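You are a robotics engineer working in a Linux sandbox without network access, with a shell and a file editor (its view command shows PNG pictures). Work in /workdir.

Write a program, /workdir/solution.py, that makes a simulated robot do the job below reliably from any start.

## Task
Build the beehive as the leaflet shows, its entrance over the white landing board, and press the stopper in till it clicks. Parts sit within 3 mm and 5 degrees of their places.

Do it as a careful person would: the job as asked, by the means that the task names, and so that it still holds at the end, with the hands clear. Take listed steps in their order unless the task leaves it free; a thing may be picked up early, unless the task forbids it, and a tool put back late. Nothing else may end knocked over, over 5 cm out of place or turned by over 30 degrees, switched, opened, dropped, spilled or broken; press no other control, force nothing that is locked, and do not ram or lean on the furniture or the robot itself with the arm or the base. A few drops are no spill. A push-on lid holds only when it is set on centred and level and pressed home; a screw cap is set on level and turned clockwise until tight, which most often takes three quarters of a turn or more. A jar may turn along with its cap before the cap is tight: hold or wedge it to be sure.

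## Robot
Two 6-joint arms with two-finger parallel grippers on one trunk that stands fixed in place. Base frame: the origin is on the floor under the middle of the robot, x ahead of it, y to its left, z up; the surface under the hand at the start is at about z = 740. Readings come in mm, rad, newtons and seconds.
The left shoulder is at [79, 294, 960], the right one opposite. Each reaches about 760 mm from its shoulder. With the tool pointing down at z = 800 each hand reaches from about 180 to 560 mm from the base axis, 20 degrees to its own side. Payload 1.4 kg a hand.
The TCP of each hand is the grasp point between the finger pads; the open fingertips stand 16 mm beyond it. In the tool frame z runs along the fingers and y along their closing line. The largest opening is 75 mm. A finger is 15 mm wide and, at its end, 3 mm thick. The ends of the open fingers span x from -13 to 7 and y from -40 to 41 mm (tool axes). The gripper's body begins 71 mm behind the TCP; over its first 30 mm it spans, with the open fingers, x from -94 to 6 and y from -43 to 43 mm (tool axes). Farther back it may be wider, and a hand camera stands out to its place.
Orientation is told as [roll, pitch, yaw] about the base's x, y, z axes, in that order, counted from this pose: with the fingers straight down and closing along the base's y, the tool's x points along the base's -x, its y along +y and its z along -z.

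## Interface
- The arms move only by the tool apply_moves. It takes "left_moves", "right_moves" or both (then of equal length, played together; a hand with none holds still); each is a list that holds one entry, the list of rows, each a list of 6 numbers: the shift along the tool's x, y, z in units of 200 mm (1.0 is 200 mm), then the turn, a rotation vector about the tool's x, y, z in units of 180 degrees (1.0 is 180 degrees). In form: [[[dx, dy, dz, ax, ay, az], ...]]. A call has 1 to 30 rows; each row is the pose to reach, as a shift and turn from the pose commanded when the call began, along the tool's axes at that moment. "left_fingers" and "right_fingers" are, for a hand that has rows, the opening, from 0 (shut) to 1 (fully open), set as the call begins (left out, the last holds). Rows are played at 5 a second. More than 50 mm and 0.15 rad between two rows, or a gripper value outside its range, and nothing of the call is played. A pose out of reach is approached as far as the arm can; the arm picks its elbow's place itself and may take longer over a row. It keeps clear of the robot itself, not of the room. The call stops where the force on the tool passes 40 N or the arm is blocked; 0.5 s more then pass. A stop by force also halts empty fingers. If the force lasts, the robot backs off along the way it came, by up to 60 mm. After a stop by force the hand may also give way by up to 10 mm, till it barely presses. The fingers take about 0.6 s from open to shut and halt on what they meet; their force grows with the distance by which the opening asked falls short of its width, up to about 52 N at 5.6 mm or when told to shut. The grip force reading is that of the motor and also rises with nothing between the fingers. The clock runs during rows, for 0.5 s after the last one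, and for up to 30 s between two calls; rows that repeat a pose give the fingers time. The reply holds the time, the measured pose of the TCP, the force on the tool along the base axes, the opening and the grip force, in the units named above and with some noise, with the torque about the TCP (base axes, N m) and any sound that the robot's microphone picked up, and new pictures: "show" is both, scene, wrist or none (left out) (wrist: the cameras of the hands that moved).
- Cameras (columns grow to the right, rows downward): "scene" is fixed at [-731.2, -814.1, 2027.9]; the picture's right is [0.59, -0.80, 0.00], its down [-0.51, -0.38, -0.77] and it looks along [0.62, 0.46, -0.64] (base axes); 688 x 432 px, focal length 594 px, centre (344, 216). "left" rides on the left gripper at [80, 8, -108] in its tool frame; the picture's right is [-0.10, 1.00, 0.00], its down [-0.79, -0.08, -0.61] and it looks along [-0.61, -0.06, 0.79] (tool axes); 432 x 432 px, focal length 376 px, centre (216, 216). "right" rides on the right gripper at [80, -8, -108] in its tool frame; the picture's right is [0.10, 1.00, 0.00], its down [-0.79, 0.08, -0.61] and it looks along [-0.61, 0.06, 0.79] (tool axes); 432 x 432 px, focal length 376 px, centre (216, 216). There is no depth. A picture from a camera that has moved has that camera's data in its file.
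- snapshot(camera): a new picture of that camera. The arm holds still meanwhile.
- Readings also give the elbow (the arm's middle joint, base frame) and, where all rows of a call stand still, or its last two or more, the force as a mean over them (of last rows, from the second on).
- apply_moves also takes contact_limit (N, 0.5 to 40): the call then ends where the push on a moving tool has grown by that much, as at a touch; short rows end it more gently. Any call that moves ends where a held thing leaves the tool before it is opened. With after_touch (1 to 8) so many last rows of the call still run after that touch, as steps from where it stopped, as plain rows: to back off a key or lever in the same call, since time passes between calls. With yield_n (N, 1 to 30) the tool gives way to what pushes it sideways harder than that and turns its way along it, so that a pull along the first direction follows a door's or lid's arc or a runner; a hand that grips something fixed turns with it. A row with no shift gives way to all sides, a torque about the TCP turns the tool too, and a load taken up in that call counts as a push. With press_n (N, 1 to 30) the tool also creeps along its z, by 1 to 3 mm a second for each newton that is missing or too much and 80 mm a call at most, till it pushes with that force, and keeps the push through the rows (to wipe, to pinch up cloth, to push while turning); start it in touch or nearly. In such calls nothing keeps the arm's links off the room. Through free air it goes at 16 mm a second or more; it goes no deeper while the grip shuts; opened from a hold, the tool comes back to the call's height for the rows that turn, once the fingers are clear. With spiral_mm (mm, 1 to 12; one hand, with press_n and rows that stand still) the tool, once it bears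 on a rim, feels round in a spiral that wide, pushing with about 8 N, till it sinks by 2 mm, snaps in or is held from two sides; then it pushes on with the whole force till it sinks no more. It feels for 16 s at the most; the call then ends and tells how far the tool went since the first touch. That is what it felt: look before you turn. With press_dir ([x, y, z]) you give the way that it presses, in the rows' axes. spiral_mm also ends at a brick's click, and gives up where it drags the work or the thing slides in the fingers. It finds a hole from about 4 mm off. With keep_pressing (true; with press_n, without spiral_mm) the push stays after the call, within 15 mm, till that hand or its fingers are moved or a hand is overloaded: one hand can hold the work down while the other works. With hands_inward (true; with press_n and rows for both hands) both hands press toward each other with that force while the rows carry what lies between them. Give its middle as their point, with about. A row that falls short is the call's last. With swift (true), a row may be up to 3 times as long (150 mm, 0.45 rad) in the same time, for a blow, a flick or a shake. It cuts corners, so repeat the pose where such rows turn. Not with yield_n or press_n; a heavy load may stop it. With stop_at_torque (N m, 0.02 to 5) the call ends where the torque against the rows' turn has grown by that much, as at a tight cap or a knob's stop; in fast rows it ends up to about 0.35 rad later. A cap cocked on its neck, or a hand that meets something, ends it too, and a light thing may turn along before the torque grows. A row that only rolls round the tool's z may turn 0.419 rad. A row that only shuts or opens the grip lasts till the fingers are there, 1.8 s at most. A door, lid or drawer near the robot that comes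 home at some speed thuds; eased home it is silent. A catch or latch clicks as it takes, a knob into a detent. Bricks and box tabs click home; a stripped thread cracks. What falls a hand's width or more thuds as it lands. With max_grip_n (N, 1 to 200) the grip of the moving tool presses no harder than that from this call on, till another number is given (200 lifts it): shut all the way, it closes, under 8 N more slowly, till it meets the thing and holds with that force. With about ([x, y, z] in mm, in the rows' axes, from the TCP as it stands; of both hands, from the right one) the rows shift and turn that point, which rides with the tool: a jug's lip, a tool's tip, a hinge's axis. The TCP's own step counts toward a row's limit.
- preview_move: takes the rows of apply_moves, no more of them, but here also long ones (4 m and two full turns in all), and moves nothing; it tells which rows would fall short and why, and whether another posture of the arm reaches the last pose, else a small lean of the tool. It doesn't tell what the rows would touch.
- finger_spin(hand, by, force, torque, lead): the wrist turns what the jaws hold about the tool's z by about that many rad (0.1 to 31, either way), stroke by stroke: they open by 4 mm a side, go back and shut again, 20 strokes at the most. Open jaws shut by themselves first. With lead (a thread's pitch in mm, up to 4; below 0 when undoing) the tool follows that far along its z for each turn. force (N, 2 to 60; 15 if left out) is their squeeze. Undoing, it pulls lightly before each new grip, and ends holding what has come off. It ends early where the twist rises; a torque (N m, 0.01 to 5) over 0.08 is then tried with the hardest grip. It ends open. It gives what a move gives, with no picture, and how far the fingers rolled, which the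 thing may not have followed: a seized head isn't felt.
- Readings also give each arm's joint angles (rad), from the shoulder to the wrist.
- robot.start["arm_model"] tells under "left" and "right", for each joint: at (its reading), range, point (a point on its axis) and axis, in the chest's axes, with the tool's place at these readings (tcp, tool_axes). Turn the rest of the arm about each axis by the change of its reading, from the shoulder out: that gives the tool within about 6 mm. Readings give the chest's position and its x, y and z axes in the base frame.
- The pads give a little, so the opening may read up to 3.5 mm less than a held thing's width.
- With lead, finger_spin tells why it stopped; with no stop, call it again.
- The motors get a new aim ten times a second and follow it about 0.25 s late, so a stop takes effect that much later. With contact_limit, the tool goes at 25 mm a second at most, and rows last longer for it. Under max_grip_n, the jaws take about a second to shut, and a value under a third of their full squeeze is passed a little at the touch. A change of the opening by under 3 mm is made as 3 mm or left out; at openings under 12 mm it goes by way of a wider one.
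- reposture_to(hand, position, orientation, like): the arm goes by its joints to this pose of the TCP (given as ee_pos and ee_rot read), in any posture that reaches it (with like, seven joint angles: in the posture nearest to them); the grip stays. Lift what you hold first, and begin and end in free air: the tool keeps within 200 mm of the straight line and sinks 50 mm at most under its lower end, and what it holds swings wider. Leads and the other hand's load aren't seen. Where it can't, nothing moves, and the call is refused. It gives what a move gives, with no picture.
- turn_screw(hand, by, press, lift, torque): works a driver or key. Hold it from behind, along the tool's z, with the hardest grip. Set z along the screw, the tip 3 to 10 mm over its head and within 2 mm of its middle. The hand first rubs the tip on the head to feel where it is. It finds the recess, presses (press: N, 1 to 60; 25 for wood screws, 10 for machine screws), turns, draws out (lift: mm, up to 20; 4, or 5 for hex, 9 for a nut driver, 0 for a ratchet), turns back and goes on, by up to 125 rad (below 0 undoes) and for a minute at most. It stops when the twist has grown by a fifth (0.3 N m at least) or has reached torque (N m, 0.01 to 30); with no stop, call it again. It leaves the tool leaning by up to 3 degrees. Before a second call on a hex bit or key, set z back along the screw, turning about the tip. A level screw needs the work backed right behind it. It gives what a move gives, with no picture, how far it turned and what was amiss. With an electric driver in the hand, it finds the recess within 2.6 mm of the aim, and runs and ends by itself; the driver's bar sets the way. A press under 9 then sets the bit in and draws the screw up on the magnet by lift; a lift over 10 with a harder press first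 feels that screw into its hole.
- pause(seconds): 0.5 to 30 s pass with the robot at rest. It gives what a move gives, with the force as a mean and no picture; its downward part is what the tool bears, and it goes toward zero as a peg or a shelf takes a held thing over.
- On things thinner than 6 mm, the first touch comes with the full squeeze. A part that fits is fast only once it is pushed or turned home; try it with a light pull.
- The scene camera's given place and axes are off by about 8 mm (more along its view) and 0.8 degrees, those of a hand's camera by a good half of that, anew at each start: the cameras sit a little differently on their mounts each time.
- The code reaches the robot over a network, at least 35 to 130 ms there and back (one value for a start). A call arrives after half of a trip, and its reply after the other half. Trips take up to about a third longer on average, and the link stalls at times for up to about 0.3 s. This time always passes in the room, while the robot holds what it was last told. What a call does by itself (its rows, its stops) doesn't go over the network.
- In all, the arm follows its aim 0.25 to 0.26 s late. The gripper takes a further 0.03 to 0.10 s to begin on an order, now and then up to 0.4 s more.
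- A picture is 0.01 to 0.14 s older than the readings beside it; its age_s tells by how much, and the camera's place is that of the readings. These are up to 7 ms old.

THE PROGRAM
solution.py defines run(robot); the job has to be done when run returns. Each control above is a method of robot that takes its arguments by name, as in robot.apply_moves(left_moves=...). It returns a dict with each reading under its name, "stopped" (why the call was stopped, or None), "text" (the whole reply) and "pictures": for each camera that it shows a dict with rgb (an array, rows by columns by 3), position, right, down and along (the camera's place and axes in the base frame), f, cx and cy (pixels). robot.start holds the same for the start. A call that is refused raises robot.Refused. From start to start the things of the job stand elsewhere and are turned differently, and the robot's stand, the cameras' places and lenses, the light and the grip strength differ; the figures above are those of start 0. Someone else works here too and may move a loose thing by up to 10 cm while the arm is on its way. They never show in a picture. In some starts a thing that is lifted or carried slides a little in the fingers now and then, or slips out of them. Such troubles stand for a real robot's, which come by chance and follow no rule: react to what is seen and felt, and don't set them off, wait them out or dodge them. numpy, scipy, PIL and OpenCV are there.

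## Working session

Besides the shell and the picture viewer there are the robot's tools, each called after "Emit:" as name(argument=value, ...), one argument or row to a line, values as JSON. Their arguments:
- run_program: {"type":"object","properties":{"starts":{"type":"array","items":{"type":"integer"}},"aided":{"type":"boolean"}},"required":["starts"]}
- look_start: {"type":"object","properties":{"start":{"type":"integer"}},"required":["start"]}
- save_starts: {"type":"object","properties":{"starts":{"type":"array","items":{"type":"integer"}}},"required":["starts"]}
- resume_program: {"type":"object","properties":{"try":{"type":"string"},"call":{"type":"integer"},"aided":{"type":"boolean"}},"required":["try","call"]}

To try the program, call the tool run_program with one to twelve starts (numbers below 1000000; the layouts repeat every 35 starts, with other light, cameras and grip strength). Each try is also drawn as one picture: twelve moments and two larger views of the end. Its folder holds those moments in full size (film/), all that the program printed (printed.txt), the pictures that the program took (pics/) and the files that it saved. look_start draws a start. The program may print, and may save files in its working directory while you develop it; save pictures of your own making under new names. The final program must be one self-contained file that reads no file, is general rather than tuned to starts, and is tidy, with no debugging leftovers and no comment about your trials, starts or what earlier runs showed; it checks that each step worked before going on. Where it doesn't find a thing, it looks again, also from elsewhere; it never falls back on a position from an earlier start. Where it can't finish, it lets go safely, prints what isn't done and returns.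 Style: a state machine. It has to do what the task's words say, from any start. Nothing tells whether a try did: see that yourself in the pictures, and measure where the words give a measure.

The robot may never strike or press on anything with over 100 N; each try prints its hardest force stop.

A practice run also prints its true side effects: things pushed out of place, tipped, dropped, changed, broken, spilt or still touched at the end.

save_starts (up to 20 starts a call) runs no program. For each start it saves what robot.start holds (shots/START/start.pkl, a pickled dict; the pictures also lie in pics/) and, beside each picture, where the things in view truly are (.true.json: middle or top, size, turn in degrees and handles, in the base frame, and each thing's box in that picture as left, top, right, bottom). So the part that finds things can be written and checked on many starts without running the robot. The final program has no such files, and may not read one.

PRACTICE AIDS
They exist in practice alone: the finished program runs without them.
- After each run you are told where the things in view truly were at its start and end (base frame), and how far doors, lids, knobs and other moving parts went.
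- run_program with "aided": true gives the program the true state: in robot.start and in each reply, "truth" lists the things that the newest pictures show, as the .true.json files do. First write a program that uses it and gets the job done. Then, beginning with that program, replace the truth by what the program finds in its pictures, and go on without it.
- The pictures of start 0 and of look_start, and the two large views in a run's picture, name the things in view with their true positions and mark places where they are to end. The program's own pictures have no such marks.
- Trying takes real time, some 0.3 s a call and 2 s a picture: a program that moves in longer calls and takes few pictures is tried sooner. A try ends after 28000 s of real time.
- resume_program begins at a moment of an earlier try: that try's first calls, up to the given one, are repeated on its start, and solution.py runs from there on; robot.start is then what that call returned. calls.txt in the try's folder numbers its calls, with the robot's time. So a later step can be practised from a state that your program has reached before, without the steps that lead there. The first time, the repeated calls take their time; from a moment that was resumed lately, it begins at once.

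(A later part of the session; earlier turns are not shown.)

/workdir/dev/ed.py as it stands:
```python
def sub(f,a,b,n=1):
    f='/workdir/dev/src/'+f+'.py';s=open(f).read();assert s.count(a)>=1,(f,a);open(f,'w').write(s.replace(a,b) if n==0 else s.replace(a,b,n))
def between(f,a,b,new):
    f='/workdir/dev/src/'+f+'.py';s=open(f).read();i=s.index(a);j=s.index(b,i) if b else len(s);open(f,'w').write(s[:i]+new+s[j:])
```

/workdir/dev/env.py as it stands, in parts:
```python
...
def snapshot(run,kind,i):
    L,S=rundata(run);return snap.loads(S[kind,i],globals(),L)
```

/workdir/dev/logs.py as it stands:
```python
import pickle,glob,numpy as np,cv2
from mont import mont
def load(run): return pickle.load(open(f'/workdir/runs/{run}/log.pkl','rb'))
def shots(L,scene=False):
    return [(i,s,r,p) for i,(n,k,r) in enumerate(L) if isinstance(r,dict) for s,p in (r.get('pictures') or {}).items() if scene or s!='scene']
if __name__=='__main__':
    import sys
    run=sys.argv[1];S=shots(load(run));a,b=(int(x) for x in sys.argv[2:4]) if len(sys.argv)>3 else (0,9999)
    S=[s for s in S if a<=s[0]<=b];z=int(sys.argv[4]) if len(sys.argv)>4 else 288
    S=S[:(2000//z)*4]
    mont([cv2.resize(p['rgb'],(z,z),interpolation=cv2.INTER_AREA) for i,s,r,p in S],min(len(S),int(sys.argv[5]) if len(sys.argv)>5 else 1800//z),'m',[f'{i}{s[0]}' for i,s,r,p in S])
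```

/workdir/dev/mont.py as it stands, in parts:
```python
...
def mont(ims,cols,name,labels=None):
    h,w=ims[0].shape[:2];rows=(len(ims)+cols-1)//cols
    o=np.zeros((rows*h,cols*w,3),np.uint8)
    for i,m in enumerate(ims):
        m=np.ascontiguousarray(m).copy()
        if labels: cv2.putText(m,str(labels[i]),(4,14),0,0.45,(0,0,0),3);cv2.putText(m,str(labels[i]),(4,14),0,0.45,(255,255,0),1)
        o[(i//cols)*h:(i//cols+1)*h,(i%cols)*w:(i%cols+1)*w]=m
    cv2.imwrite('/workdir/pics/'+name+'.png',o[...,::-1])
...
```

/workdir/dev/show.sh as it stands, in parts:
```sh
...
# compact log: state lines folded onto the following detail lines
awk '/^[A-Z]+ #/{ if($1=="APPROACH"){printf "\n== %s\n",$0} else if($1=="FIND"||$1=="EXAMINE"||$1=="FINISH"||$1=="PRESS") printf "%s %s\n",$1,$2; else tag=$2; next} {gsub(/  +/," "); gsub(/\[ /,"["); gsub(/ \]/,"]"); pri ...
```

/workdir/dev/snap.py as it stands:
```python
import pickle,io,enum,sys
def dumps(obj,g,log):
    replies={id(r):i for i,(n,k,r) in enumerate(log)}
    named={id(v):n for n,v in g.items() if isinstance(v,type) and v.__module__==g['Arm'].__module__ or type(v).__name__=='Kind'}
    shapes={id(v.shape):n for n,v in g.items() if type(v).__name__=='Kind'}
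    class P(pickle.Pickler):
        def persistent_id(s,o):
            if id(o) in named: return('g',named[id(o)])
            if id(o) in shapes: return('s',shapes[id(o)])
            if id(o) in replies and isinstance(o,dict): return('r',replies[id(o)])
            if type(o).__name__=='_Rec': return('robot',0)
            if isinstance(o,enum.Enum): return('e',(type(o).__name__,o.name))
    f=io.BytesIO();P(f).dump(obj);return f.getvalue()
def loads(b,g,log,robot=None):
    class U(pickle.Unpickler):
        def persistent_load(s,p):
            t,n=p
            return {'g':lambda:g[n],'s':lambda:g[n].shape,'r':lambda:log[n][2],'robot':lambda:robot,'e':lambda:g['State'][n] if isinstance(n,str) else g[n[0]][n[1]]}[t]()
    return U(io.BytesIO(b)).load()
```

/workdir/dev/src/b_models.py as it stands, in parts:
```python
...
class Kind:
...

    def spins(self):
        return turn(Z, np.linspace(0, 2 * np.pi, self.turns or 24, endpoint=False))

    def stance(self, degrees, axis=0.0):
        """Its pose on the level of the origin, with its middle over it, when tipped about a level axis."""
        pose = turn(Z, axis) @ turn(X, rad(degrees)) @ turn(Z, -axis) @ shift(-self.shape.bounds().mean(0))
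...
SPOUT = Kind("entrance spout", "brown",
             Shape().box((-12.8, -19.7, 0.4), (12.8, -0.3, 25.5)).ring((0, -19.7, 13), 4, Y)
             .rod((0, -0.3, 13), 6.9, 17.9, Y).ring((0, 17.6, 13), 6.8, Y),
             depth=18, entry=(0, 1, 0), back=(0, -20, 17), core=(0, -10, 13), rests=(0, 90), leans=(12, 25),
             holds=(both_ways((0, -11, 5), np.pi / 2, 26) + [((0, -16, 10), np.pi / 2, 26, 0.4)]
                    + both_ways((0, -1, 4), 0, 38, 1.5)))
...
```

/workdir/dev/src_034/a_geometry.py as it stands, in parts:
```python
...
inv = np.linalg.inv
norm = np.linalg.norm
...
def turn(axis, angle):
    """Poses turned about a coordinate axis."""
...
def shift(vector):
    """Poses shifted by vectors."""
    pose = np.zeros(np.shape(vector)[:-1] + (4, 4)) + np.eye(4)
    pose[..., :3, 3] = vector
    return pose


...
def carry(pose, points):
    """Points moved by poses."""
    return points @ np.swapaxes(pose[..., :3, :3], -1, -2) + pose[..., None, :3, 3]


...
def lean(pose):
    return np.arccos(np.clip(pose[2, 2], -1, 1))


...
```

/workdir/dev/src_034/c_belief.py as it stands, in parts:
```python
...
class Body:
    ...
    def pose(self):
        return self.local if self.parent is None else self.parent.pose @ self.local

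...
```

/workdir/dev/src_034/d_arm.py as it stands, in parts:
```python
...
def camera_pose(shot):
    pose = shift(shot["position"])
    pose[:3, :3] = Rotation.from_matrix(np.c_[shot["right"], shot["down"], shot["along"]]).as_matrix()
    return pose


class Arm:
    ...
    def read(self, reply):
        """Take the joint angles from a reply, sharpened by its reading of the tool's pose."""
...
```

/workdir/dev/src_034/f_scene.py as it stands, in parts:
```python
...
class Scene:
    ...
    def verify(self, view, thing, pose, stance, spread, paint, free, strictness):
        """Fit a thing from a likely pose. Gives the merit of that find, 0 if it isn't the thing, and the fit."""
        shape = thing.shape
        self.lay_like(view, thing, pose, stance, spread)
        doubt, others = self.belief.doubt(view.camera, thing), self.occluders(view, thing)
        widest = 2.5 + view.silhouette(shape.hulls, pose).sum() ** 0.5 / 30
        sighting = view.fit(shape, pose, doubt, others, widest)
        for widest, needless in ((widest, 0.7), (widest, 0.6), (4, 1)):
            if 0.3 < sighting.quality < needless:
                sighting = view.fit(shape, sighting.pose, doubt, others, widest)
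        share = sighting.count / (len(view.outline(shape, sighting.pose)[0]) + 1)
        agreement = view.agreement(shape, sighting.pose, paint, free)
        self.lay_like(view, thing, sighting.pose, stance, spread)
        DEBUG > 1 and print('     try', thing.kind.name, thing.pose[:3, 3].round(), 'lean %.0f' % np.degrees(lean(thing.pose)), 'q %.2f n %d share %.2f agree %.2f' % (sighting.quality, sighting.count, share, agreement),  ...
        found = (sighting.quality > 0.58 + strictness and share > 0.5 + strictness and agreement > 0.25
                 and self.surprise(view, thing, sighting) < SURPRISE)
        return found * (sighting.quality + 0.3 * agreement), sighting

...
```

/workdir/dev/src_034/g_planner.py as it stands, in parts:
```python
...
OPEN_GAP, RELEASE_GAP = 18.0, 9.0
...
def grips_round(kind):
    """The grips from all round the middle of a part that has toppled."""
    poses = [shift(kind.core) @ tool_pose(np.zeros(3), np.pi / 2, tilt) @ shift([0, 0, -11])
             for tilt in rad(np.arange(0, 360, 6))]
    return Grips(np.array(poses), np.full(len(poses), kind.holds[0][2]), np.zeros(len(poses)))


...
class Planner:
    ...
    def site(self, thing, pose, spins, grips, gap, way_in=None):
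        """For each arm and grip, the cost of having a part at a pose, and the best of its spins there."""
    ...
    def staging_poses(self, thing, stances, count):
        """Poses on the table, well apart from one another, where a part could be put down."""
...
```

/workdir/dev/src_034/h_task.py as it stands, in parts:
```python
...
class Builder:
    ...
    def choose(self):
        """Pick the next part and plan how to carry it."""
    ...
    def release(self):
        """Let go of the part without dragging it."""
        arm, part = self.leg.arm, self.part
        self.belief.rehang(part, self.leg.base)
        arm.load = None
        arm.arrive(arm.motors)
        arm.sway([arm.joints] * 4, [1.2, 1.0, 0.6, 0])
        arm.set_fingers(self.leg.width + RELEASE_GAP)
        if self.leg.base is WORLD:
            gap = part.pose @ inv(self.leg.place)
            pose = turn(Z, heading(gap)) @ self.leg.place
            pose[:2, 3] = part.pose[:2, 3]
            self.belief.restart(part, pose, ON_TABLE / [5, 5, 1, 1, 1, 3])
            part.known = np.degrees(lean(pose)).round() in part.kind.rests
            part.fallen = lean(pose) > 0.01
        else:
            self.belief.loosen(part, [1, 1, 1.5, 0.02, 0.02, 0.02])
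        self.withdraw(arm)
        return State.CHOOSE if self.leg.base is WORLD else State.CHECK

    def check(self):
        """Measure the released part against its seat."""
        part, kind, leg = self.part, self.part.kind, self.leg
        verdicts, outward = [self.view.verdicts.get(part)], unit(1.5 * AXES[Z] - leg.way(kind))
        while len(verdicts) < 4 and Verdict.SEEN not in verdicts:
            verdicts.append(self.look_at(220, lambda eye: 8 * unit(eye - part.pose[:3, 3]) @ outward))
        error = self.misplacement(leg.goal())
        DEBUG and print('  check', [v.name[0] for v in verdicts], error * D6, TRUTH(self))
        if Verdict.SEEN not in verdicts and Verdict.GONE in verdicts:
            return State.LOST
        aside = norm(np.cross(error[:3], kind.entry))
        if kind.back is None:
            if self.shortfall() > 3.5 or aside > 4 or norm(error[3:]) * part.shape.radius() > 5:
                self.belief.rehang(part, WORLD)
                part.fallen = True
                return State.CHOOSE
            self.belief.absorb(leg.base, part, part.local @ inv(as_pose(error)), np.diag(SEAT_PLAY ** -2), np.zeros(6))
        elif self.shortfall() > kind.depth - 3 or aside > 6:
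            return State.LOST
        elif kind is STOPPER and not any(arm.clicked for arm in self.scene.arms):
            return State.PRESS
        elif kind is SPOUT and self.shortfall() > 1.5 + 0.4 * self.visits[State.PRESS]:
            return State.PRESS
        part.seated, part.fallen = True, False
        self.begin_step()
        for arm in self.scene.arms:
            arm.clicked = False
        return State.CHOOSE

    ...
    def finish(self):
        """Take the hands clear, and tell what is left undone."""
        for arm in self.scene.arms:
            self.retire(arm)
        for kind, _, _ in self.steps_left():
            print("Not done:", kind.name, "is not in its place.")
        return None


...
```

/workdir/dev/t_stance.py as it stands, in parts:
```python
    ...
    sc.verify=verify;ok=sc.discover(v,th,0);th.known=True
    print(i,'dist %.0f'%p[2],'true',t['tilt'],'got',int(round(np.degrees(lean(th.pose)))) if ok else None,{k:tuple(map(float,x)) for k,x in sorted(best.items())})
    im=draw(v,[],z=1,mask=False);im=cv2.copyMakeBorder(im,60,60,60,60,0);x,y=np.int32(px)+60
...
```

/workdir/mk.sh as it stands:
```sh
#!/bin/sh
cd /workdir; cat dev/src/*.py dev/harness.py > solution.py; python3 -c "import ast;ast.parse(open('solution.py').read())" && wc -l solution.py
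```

View /workdir/pics/m.png

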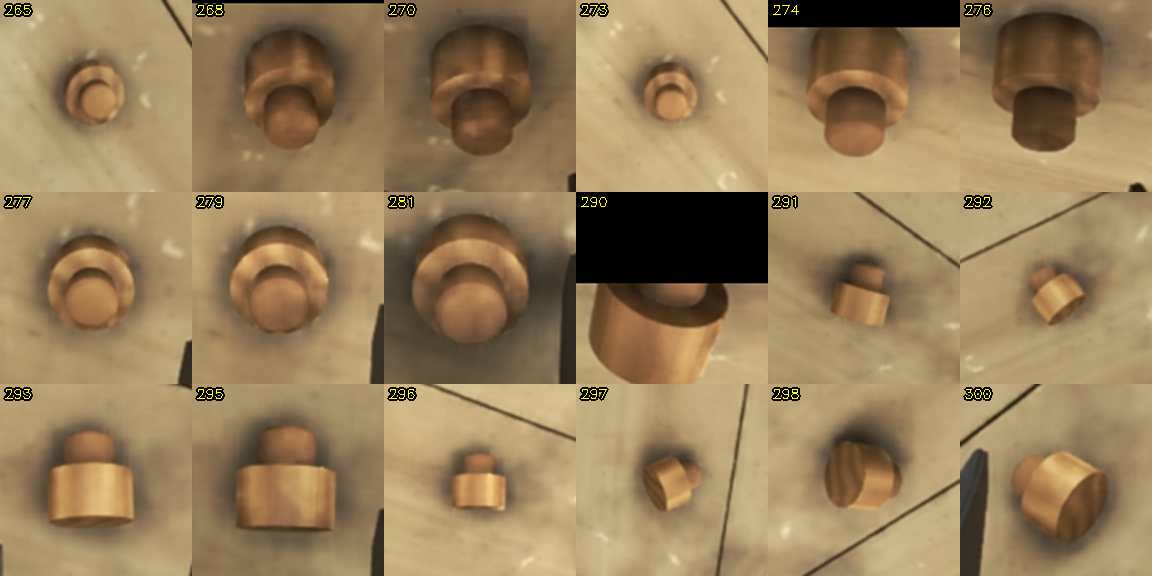

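```bash
cd /workdir/dev; python3 - <<'E'
from ed import *
sub('f_scene',"return found * (sighting.quality + 0.3 * agreement), sighting","return found * (sighting.quality + 0.3 * agreement + 0.4 * np.log(sighting.count + 1)), sighting")
E
sed -i 's/{k:tuple(map(float,x)) for k,x in sorted(best.items())}/{k:float(x[0]) for k,x in sorted(best.items())}/' t_stance.py
for a in "46 cup 174 215" "52 cup 173 215" "49 cup 193 202" "46 stopper 263 272" "48 spout 49 68" "46 spout 56 64" "50 spout 46 52"; do set -- $a; echo == $a; python3 t_stance.py 035_start$1 $2 $3 $4 | cut -c1-100 | head -9; done
python3 - <<'E'
from env import *
import env
b,st=snapshot('035_start48','state',51);p=b.part;print(p.pose.round(2),np.degrees(lean(p.pose)))
g=grips_round(SPOUT);c,_=b.planner.site(p,p.pose,SPOUT.spins(),g,OPEN_GAP);print(c.round(1)[1])
for place in b.planner.staging_poses(p,(25,),1):
    c2,_=b.planner.site(p,place,SPOUT.spins(),g,OPEN_GAP);print(place[:3,3].round(),np.flatnonzero(np.isfinite(c2[1])))
E
```

```text
== 46 cup 174 215
176 dist 157 true 0 got 0 {0: 2.92, 90: 2.43, 180: 2.72}
178 dist 150 true 0 got 0 {0: 2.84, 90: 2.7, 180: 2.74}
181 dist 143 true 0 got 0 {0: 2.81, 90: 2.63, 180: 2.68}
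193 dist 307 true 90 got 90 {90: 2.64}
194 dist 198 true 90 got 90 {90: 2.61}
196 dist 172 true 90 got 90 {90: 2.56}
198 dist 143 true 90 got 90 {90: 2.55}
207 dist 145 true 0 got 0 {0: 2.85, 90: 2.62, 180: 2.78}
210 dist 172 true 0 got 0 {0: 2.94, 90: 2.46, 180: 2.75}
== 52 cup 173 215
175 dist 310 true 90 got 90 {90: 2.67}
176 dist 182 true 90 got 90 {90: 2.67}
178 dist 157 true 90 got 90 {90: 2.6}
180 dist 129 true 90 got 90 {90: 2.55}
189 dist 131 true 0 got 0 {0: 2.84, 90: 2.61, 180: 2.66}
192 dist 185 true 0 got 0 {0: 2.87, 180: 2.71}
194 dist 163 true 0 got 0 {0: 2.85, 180: 2.67}
196 dist 146 true 0 got 0 {0: 2.86, 180: 2.66}
209 dist 309 true 0 got 0 {0: 2.83, 180: 2.65}
== 49 cup 193 202
195 dist 153 true 0 got 0 {0: 2.9, 90: 2.59, 180: 2.71}
197 dist 143 true 0 got 0 {0: 2.87, 90: 2.66, 180: 2.77}
201 dist 140 true 0 got 0 {0: 2.83, 90: 2.68, 180: 2.74}
== 46 stopper 263 272
265 dist 310 true 90 got 90 {90: 2.8}
266 dist 152 true 90 got 90 {60: 2.37, 90: 2.75}
268 dist 147 true 90 got 90 {90: 2.75}
272 dist 138 true 90 got 90 {60: 2.48, 90: 2.74}
== 48 spout 49 68
51 dist 257 true 90 got 90 {0: 2.44, 90: 2.52}
52 dist 159 true 90 got 90 {90: 2.86}
53 dist 159 true 90 got 90 {90: 2.85}
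55 dist 143 true 90 got 90 {90: 2.84}
59 dist 243 true 90 got 90 {90: 2.74}
60 dist 167 true 90 got 90 {0: 2.59, 90: 2.9}
61 dist 163 true 90 got 90 {90: 2.88}
63 dist 148 true 90 got 90 {90: 2.89}
67 dist 245 true 90 got 90 {90: 2.77}
== 46 spout 56 64
58 dist 263 true 90 got 0 {0: 2.79}
59 dist 193 true 90 got 0 {0: 2.81}
61 dist 169 true 90 got 0 {0: 2.77}
63 dist 143 true 90 got 0 {0: 2.77}
== 50 spout 46 52
49 dist 270 true 180 got 0 {0: 2.79}
50 dist 185 true 180 got 0 {0: 2.93}
52 dist 169 true 180 got 0 {0: 2.88}
[[  -0.21   -0.      0.98  512.13]
 [   0.98    0.      0.21 -398.33]
 [  -0.      1.      0.    760.1 ]
 [   0.      0.      0.      1.  ]] 89.99837934640975
[inf inf inf inf inf inf inf inf inf inf inf inf inf inf inf inf inf inf inf inf inf inf inf inf inf inf inf inf inf inf inf inf inf inf inf inf inf inf inf inf inf inf
 inf inf inf inf inf inf inf inf inf inf inf inf inf inf inf inf inf inf]
[ 505. -394.  748.] [ 0  1 52 53 54 55 56 57 58 59]
[ 502. -394.  748.] []
[ 499. -397.  748.] []
[ 499. -400.  748.] []
[ 499. -403.  748.] []
[ 502. -406.  748.] [52 53 54 55 56 57 58 59]
[ 505. -406.  748.] [ 0  1  2  3  4 51 52 53 54 55 56 57 58 59]
[ 508. -406.  748.] [ 0  1  2  3  4  5 55 56 57 58 59]
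[ 511. -403.  748.] [ 0  1  2  3  4  5 55 56 57 58 59]
[ 511. -400.  748.] [ 0  1  2  3  4  5 55 56 57 58 59]
[ 511. -397.  748.] [ 0  1  2  3  4  5 55 56 57 58 59]
[ 508. -394.  748.] [ 0  1  2  3  4  5 52 53 54 55 56 57 58 59]
```

```bash
cd /workdir/dev; python3 - <<'E'
from ed import *
sub('b_models','''    def spins(self):
        return''','''    def spins(self):
        """The turns about its way in that leave it looking the same."""
        if self.entry[Y]:
            return shift(self.core) @ turn(Y, np.arange(4) * np.pi / 2) @ inv(shift(self.core))
        return''')
sub('h_task','''            part.known = np.degrees(lean(pose)).round() in part.kind.rests
            part.fallen = lean(pose) > 0.01
''','''            part.fallen = lean(pose) > 0.01
            part.known = not part.fallen
''')
sub('h_task','''        part.seated, part.fallen = True, False
''','''        print(f"{leg.arm.reply['clock']:.0f} s: the {kind.name} is in its place.")
        part.seated, part.fallen = True, False
''')
sub('h_task','''print("Not done:", kind.name, "is not in its place.")''','''print(f"Not done: the {kind.name} is not in its place.")''')
E
python3 - <<'E'
from env import *
import env
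b,st=snapshot('035_start48','state',51);env.DEBUG=1
b.choose()
E
cd ..; ./mk.sh
```

```text
  plan cost 8.6 right tilt -24 hold 4 to [253.54 -74.16]
2242 solution.py
```

Emit:
run_program(
  starts=[44,48,49,50,52,53,55,57],
  aided=true,
)

```text
start 44: the program ran to its end; ended at 735 s after 302 calls; force stops 0; side effects: none; picture: runs/036_start44/film.png
truly, at the start (base frame, mm): hive floor middle [432.0, 128.0, 759.0], turned -87.0 degrees; yellow nest box middle [362.0, 342.0, 770.0], turned 94.0 degrees; entrance spout middle [256.0, -285.0, 753.0], turned 157.0 degrees; brood divider middle [331.0, -32.0, 752.0], turned 92.0 degrees; green brood box middle [579.0, 333.0, 770.0], turned -98.0 degrees; blue honey box middle [462.0, 544.0, 763.0], turned -72.0 degrees; feeder cup middle [560.0, -292.0, 753.0], turned -3.0 degrees; feeder cup middle [490.0, -392.0, 753.0], turned 97.0 degrees; red hive roof middle [548.0, -114.0, 758.0], turned -93.0 degrees; vent stopper middle [410.0, -138.0, 753.0], turned 166.0 degrees; stopper holder middle [470.0, -295.0, 748.0], turned -90.0 degrees
truly, at the end (base frame, mm): hive floor middle [432.0, 128.0, 759.0], turned -87.0 degrees; yellow nest box middle [447.0, 129.0, 798.0], turned -87.0 degrees; entrance spout middle [376.0, 125.0, 791.0], turned 93.0 degrees; green brood box middle [447.0, 129.0, 848.0], turned -87.0 degrees; blue honey box middle [447.0, 129.0, 891.0], turned -87.0 degrees; red hive roof middle [446.0, 129.0, 922.0], turned -87.0 degrees; vent stopper middle [446.0, 129.0, 924.0], turned -173.0 degrees; stopper holder middle [470.0, -295.0, 748.0], turned -90.0 degrees
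FINISH #300 t=731 
real 1269 cpu 95 sim 735.4 calls 303 pics 148

start 48: the program ran to its end; ended at 787 s after 311 calls; force stops 0; side effects: none; picture: runs/036_start48/film.png
truly, at the start (base frame, mm): hive floor middle [395.0, 70.0, 759.0], turned 2.0 degrees; yellow nest box middle [335.0, 292.0, 770.0], turned -88.0 degrees; entrance spout middle [507.0, -376.0, 753.0], turned -29.0 degrees; brood divider middle [317.0, -260.0, 752.0], turned -177.0 degrees; green brood box middle [523.0, 275.0, 770.0], turned -1.0 degrees; blue honey box middle [505.0, 491.0, 763.0], turned 134.0 degrees; feeder cup middle [545.0, -314.0, 753.0], turned -158.0 degrees; feeder cup middle [514.0, -464.0, 753.0], turned -145.0 degrees; red hive roof middle [488.0, -160.0, 758.0], turned -102.0 degrees; vent stopper middle [600.0, -297.0, 753.0], turned -40.0 degrees; stopper holder middle [420.0, -345.0, 748.0], turned -90.0 degrees; leaflet middle [733.0, 0.0, 873.0], turned -86.0 degrees
truly, at the end (base frame, mm): hive floor middle [395.0, 70.0, 759.0], turned 2.0 degrees; yellow nest box middle [395.0, 85.0, 798.0], turned 1.0 degrees; entrance spout middle [396.0, 13.0, 791.0], turned 1.0 degrees; green brood box middle [394.0, 85.0, 848.0], turned 1.0 degrees; red hive roof middle [394.0, 84.0, 922.0], turned 1.0 degrees; vent stopper middle [394.0, 84.0, 924.0], turned 81.0 degrees; stopper holder middle [420.0, -345.0, 748.0], turned -90.0 degrees
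FINISH #309 t=783 
real 1303 cpu 126 sim 787.1 calls 312 pics 154

start 49: the program ran to its end; ended at 739 s after 299 calls; force stops 0; side effects: none; picture: runs/036_start49/film.png
truly, at the start (base frame, mm): hive floor middle [477.0, 116.0, 759.0], turned 8.0 degrees; yellow nest box middle [309.0, 390.0, 770.0], turned -160.0 degrees; entrance spout middle [269.0, 21.0, 753.0], turned -28.0 degrees; brood divider middle [297.0, -125.0, 752.0], turned -19.0 degrees; green brood box middle [507.0, 316.0, 770.0], turned -88.0 degrees; blue honey box middle [590.0, 528.0, 763.0], turned -116.0 degrees; feeder cup middle [596.0, -243.0, 753.0], turned -14.0 degrees; feeder cup middle [436.0, -447.0, 753.0], turned -173.0 degrees; red hive roof middle [505.0, -85.0, 758.0], turned -90.0 degrees; vent stopper middle [456.0, -205.0, 753.0], turned 164.0 degrees; stopper holder middle [420.0, -295.0, 748.0], turned -90.0 degrees; leaflet middle [709.0, 100.0, 873.0], turned -91.0 degrees
truly, at the end (base frame, mm): hive floor middle [477.0, 116.0, 759.0], turned 8.0 degrees; yellow nest box middle [475.0, 131.0, 798.0], turned 8.0 degrees; entrance spout middle [484.0, 60.0, 791.0], turned 8.0 degrees; green brood box middle [475.0, 131.0, 848.0], turned -172.0 degrees; blue honey box middle [474.0, 132.0, 891.0], turned -172.0 degrees; red hive roof middle [474.0, 132.0, 922.0], turned -172.0 degrees; vent stopper middle [474.0, 132.0, 924.0], turned -33.0 degrees; stopper holder middle [420.0, -295.0, 748.0], turned -90.0 degrees
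FINISH #297 t=733 
real 1163 cpu 98 sim 738.9 calls 300 pics 147

start 50: the program ran to its end; ended at 646 s after 269 calls; force stops 0; side effects: none; picture: runs/036_start50/film.png
truly, at the start (base frame, mm): hive floor middle [413.0, 125.0, 759.0], turned -88.0 degrees; yellow nest box middle [328.0, 357.0, 770.0], turned -55.0 degrees; entrance spout middle [367.0, -184.0, 753.0], turned 23.0 degrees; brood divider middle [295.0, -69.0, 752.0], turned 62.0 degrees; green brood box middle [515.0, 320.0, 770.0], turned -90.0 degrees; blue honey box middle [413.0, 577.0, 763.0], turned 120.0 degrees; feeder cup middle [476.0, -403.0, 753.0], turned 159.0 degrees; feeder cup middle [644.0, -256.0, 753.0], turned 45.0 degrees; red hive roof middle [505.0, -116.0, 758.0], turned -94.0 degrees; stopper holder middle [420.0, -295.0, 748.0], turned -90.0 degrees; leaflet middle [711.0, 210.0, 873.0], turned -86.0 degrees
truly, at the end (base frame, mm): hive floor middle [413.0, 125.0, 759.0], turned -88.0 degrees; yellow nest box middle [429.0, 126.0, 798.0], turned -88.0 degrees; entrance spout middle [357.0, 123.0, 791.0], turned 92.0 degrees; green brood box middle [428.0, 125.0, 848.0], turned -88.0 degrees; blue honey box middle [428.0, 125.0, 891.0], turned 92.0 degrees; red hive roof middle [428.0, 125.0, 922.0], turned -88.0 degrees; vent stopper middle [428.0, 125.0, 924.0], turned -159.0 degrees; stopper holder middle [420.0, -295.0, 748.0], turned -90.0 degrees
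FINISH #267 t=642 
real 1068 cpu 92 sim 645.8 calls 270 pics 131

start 52: the program ran to its end; ended at 776 s after 303 calls; force stops 0; side effects: none; picture: runs/036_start52/film.png
truly, at the start (base frame, mm): hive floor middle [384.0, 122.0, 759.0], turned -98.0 degrees; yellow nest box middle [229.0, 426.0, 770.0], turned 12.0 degrees; entrance spout middle [592.0, -230.0, 753.0], turned 136.0 degrees; brood divider middle [212.0, -126.0, 752.0], turned -128.0 degrees; green brood box middle [452.0, 323.0, 770.0], turned -97.0 degrees; blue honey box middle [464.0, 548.0, 763.0], turned -101.0 degrees; feeder cup middle [338.0, -415.0, 753.0], turned 54.0 degrees; feeder cup middle [252.0, -336.0, 753.0], turned -50.0 degrees; red hive roof middle [456.0, -80.0, 758.0], turned -87.0 degrees; vent stopper middle [317.0, -167.0, 753.0], turned -20.0 degrees; stopper holder middle [370.0, -295.0, 748.0], turned -90.0 degrees; leaflet middle [677.0, 92.0, 873.0], turned -84.0 degrees
truly, at the end (base frame, mm): hive floor middle [384.0, 122.0, 759.0], turned -98.0 degrees; yellow nest box middle [400.0, 120.0, 798.0], turned -98.0 degrees; entrance spout middle [329.0, 129.0, 791.0], turned -98.0 degrees; green brood box middle [400.0, 120.0, 848.0], turned -98.0 degrees; blue honey box middle [399.0, 119.0, 891.0], turned 82.0 degrees; red hive roof middle [399.0, 119.0, 922.0], turned -98.0 degrees; vent stopper middle [399.0, 119.0, 924.0], turned -19.0 degrees; stopper holder middle [370.0, -295.0, 748.0], turned -90.0 degrees
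FINISH #301 t=772 
real 1356 cpu 134 sim 775.7 calls 304 pics 145

start 53: the program ran to its end; ended at 840 s after 333 calls; force stops 0; side effects: none; picture: runs/036_start53/film.png
truly, at the start (base frame, mm): hive floor middle [436.0, 138.0, 759.0], turned -91.0 degrees; yellow nest box middle [255.0, 324.0, 770.0], turned -76.0 degrees; entrance spout middle [332.0, -63.0, 753.0], turned 71.0 degrees; brood divider middle [219.0, 42.0, 752.0], turned -163.0 degrees; green brood box middle [432.0, 339.0, 770.0], turned -85.0 degrees; blue honey box middle [433.0, 548.0, 763.0], turned 72.0 degrees; feeder cup middle [319.0, -356.0, 753.0], turned 88.0 degrees; feeder cup middle [285.0, -198.0, 753.0], turned 146.0 degrees; red hive roof middle [578.0, -230.0, 758.0], turned 176.0 degrees; vent stopper middle [482.0, -99.0, 753.0], turned -143.0 degrees; stopper holder middle [370.0, -295.0, 748.0], turned -90.0 degrees; leaflet middle [683.0, 114.0, 873.0], turned -87.0 degrees
truly, at the end (base frame, mm): hive floor middle [436.0, 138.0, 759.0], turned -91.0 degrees; yellow nest box middle [451.0, 138.0, 798.0], turned -91.0 degrees; entrance spout middle [380.0, 139.0, 791.0], turned -91.0 degrees; green brood box middle [451.0, 137.0, 848.0], turned -91.0 degrees; blue honey box middle [450.0, 137.0, 891.0], turned -91.0 degrees; red hive roof middle [450.0, 137.0, 922.0], turned -91.0 degrees; vent stopper middle [450.0, 137.0, 924.0], turned -117.0 degrees; stopper holder middle [370.0, -295.0, 748.0], turned -90.0 degrees
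FINISH #331 t=836 
real 1354 cpu 124 sim 840.2 calls 334 pics 157

start 55: the program ran to its end; ended at 929 s after 371 calls; force stops 0; side effects: none; picture: runs/036_start55/film.png
truly, at the start (base frame, mm): hive floor middle [345.0, 114.0, 759.0], turned -176.0 degrees; yellow nest box middle [365.0, 327.0, 770.0], turned -95.0 degrees; entrance spout middle [394.0, -70.0, 753.0], turned -11.0 degrees; brood divider middle [330.0, -189.0, 752.0], turned 175.0 degrees; green brood box middle [545.0, 257.0, 770.0], turned -109.0 degrees; blue honey box middle [477.0, 545.0, 763.0], turned -69.0 degrees; feeder cup middle [648.0, -274.0, 753.0], turned 87.0 degrees; feeder cup middle [460.0, -394.0, 753.0], turned 92.0 degrees; red hive roof middle [607.0, -38.0, 758.0], turned -94.0 degrees; vent stopper middle [606.0, -197.0, 753.0], turned -122.0 degrees; stopper holder middle [470.0, -295.0, 748.0], turned -90.0 degrees
truly, at the end (base frame, mm): hive floor middle [345.0, 113.0, 759.0], turned -176.0 degrees; yellow nest box middle [346.0, 98.0, 798.0], turned -176.0 degrees; entrance spout middle [341.0, 170.0, 791.0], turned -176.0 degrees; green brood box middle [346.0, 98.0, 848.0], turned -176.0 degrees; blue honey box middle [346.0, 98.0, 891.0], turned -177.0 degrees; red hive roof middle [346.0, 99.0, 922.0], turned 3.0 degrees; vent stopper middle [346.0, 99.0, 924.0], turned -18.0 degrees
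FINISH #369 t=925 
real 1518 cpu 125 sim 929.1 calls 372 pics 172

start 57: the program ran to its end; ended at 792 s after 301 calls; force stops 0; side effects: none; picture: runs/036_start57/film.png
truly, at the start (base frame, mm): hive floor middle [391.0, 164.0, 759.0], turned -91.0 degrees; yellow nest box middle [332.0, 365.0, 770.0], turned 89.0 degrees; entrance spout middle [528.0, 66.0, 753.0], turned 152.0 degrees; brood divider middle [344.0, -125.0, 752.0], turned -1.0 degrees; green brood box middle [501.0, 364.0, 770.0], turned -91.0 degrees; blue honey box middle [526.0, 608.0, 763.0], turned 69.0 degrees; feeder cup middle [386.0, -320.0, 753.0], turned -123.0 degrees; feeder cup middle [604.0, -326.0, 753.0], turned -60.0 degrees; red hive roof middle [508.0, -75.0, 758.0], turned -91.0 degrees; vent stopper middle [636.0, -253.0, 753.0], turned -91.0 degrees; stopper holder middle [420.0, -245.0, 748.0], turned -90.0 degrees; leaflet middle [719.0, 143.0, 873.0], turned -94.0 degrees
truly, at the end (base frame, mm): hive floor middle [391.0, 164.0, 759.0], turned -91.0 degrees; yellow nest box middle [407.0, 164.0, 798.0], turned -91.0 degrees; entrance spout middle [335.0, 165.0, 791.0], turned -91.0 degrees; green brood box middle [406.0, 163.0, 848.0], turned -91.0 degrees; blue honey box middle [406.0, 163.0, 891.0], turned 89.0 degrees; red hive roof middle [405.0, 163.0, 922.0], turned -91.0 degrees; vent stopper middle [405.0, 163.0, 924.0], turned -113.0 degrees; stopper holder middle [420.0, -245.0, 748.0], turned -90.0 degrees
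FINISH #299 t=788 
real 1320 cpu 152 sim 792.2 calls 302 pics 149
```

```bash
cd /workdir/dev; cat > t_drops.py <<'E'
from env import *
import re
for d in sorted(glob.glob(f'/workdir/runs/{sys.argv[1]}_*')):
    run=d.split('/')[-1];L=load(run);txt=open(d+'/out.txt').read();o=[]
    for m in re.finditer(r'INJECT drop (\w+) (\[.*?\])\nLOST #(\d+)',txt):
        name,i=m[1],int(m[3]);p=np.array(m[2][1:-1].split(),float);seen=None
        for j in range(i+2,min(i+25,len(L))):
            ts=[t for t in L[j][2].get('truth') or [] if name in t['name'] and 'holder' not in t['name']] if isinstance(L[j][2],dict) else []
            if ts and not seen:
                t=min(ts,key=lambda t:norm(np.subtract(t['centre'][:2],p[:2])));seen=(round(norm(np.subtract(t['centre'][:2],p[:2]))),int(t['centre'][2]),t['tilt'])
        o.append(f'{name} h{p[2]-740:.0f} {seen}')
    print(run,'; '.join(o),'| FIND',txt.count('\nFIND'),'PARK',txt.count('\nPARK'),'TOW',txt.count('\nTOW'),'LOST',txt.count('\nLOST'))
E
python3 t_drops.py 036; python3 - <<'E'
from env import *
L=load('036_start50');print([t for t in L[0][2]['truth'] if 'spout' in t['name']])
ims=[];labs=[]
for run in('036_start50','036_start53'):
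    L=load(run);n=0
    for i,(_,k,r) in enumerate(L[20:100],20):
        for s,p in (r.get('pictures') or {}).items():
            ts=[t for t in r.get('truth') or [] if 'spout' in t['name']]
            if not ts or s=='scene':continue
            c=carry(inv(camera_pose(p)),np.array([ts[0]['centre']]))[0];px=c[:2]/c[2]*p['f']+216
            if c[2]<185 and 60<px.min() and px.max()<370 and n<6 and (i%2==0):
                x,y=np.int32(px);ims.append(cv2.resize(p['rgb'][y-60:y+60,x-60:x+60],None,fx=1.7,fy=1.7,interpolation=cv2.INTER_CUBIC));labs.append(f'{run[-2:]}#{i} t{ts[0]["tilt"]}');n+=1
mont(ims,6,'m',labs)
E
```

```text
036_start44 spout h69 (75, 753, 180); divider h64 (1, 752, 0); cup h79 (69, 753, 180); stopper h37 (2, 753, 0) | FIND 4 PARK 1 TOW 0 LOST 4
036_start48 spout h73 (93, 753, 0); divider h64 (2, 752, 0); cup h92 (36, 754, 90); stopper h50 (21, 753, 90) | FIND 4 PARK 1 TOW 0 LOST 4
036_start49 spout h38 (2, 753, 0); divider h89 (5, 752, 0); cup h142 (4, 753, 0); stopper h155 (80, 753, 180) | FIND 1 PARK 0 TOW 0 LOST 4
036_start50 spout h117 (39, 753, 180); divider h61 (2, 752, 0); cup h38 (21, 753, 0); stopper h79 (20, 753, 90) | FIND 3 PARK 0 TOW 0 LOST 4
036_start52 spout h42 (3, 753, 0); divider h112 (5, 752, 0); cup h38 (8, 753, 0); stopper h49 (24, 753, 90) | FIND 3 PARK 0 TOW 0 LOST 5
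036_start53 spout h38 (3, 753, 0); divider h106 (2, 752, 0); cup h51 (26, 754, 90); stopper h38 (23, 753, 90) | FIND 3 PARK 0 TOW 0 LOST 4
036_start55 spout h75 (4, 753, 0); divider h77 (2, 752, 0); cup h36 (42, 754, 90); stopper h116 (66, 753, 180) | FIND 1 PARK 1 TOW 0 LOST 4
036_start57 spout h93 (18, 753, 0); divider h60 (3, 752, 0); cup h147 (2, 753, 0); stopper h103 (104, 753, 180) | FIND 6 PARK 0 TOW 1 LOST 4
[{'name': 'entrance spout', 'centre': [367.0, -184.0, 753.0], 'size': [26.0, 39.0, 26.0], 'yaw': 23.0, 'tilt': 0, 'foot_top_z': [740.0, 766.0]}]
```

View /workdir/pics/m.png

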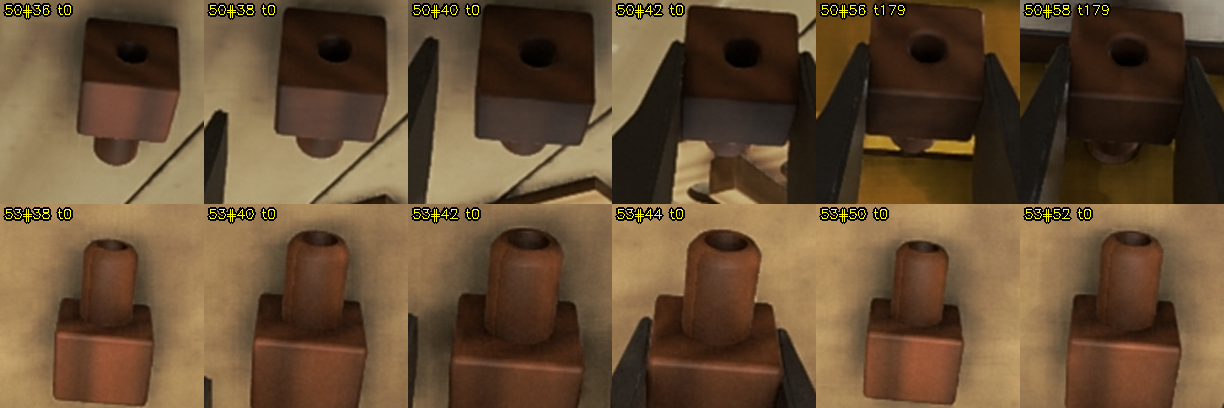

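```bash
cd /workdir/dev; echo "yellow green blue roof" > inject.txt; grep -B14 -A6 "^LOST" ../runs/036_start52/out.txt | cut -c1-140 | grep -v INJECT | awk '/INJECT/{next} {print}' | grep -A8 -B10 "NOTE\|check \['[AG]" | head -40
```

```text
CHOOSE #84 t=222 
  plan cost 5.1 left tilt -8 hold 0 to seat
APPROACH #84 t=222 brood divider
  seen SEEN [ 0.1  1.   0.  -0.   0.  -0.1]
  seen SEEN [ 0.1  1.1  0.1 -0.   0.  -0.2]
GRASP #92 t=244 
  off grip SEEN [-0.   1.1 -1.3  0.2 -0.  -0.1]
  in hand SEEN 12.8 [ 0.4  0.1  0.1  0.2 -0.3  0.1]
CARRY #95 t=250 
  tight path -18.2 room -7.8 False
   NOTE call 97 heard: thud
LOST #98 t=255 
CHOOSE #100 t=260 
FIND #100 t=260 
CHOOSE #101 t=262 
  plan cost 4.3 left tilt -8 hold 0 to seat
APPROACH #101 t=262 brood divider
  seen SEEN [-0.   0.   0.  -0.   0.  -0.1]
--
--
342 s: the green brood box is in its place.
CHOOSE #133 t=342 
  plan cost 3.5 left tilt 14 hold 1 to seat
APPROACH #133 t=342 blue honey box
  seen SEEN [-0.   0.  -0.  -0.   0.   0.1]
  seen SEEN [-0.  -0.2 -0.  -0.   0.   0.1]
GRASP #140 t=358 
  off grip SEEN [ 2.3  2.9  1.4 -0.4  0.3  0.1]
  in hand SEEN 19.8 [-0.1  0.3  0.  -0.1  0.1  0.1]
CARRY #142 t=362 
   NOTE call 143 stopped in row 6 (left hand): the held thing left the tool; 
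LOST #143 t=364 
CHOOSE #145 t=368 
  plan cost 3.2 left tilt 7 hold 1 to seat
APPROACH #145 t=368 blue honey box
  seen SEEN [ 1.2 -0.2 -0.   0.  -0.   0.1]
  seen SEEN [ 1.1 -0.3 -0.   0.  -0.   0.2]
GRASP #150 t=393 
--
```

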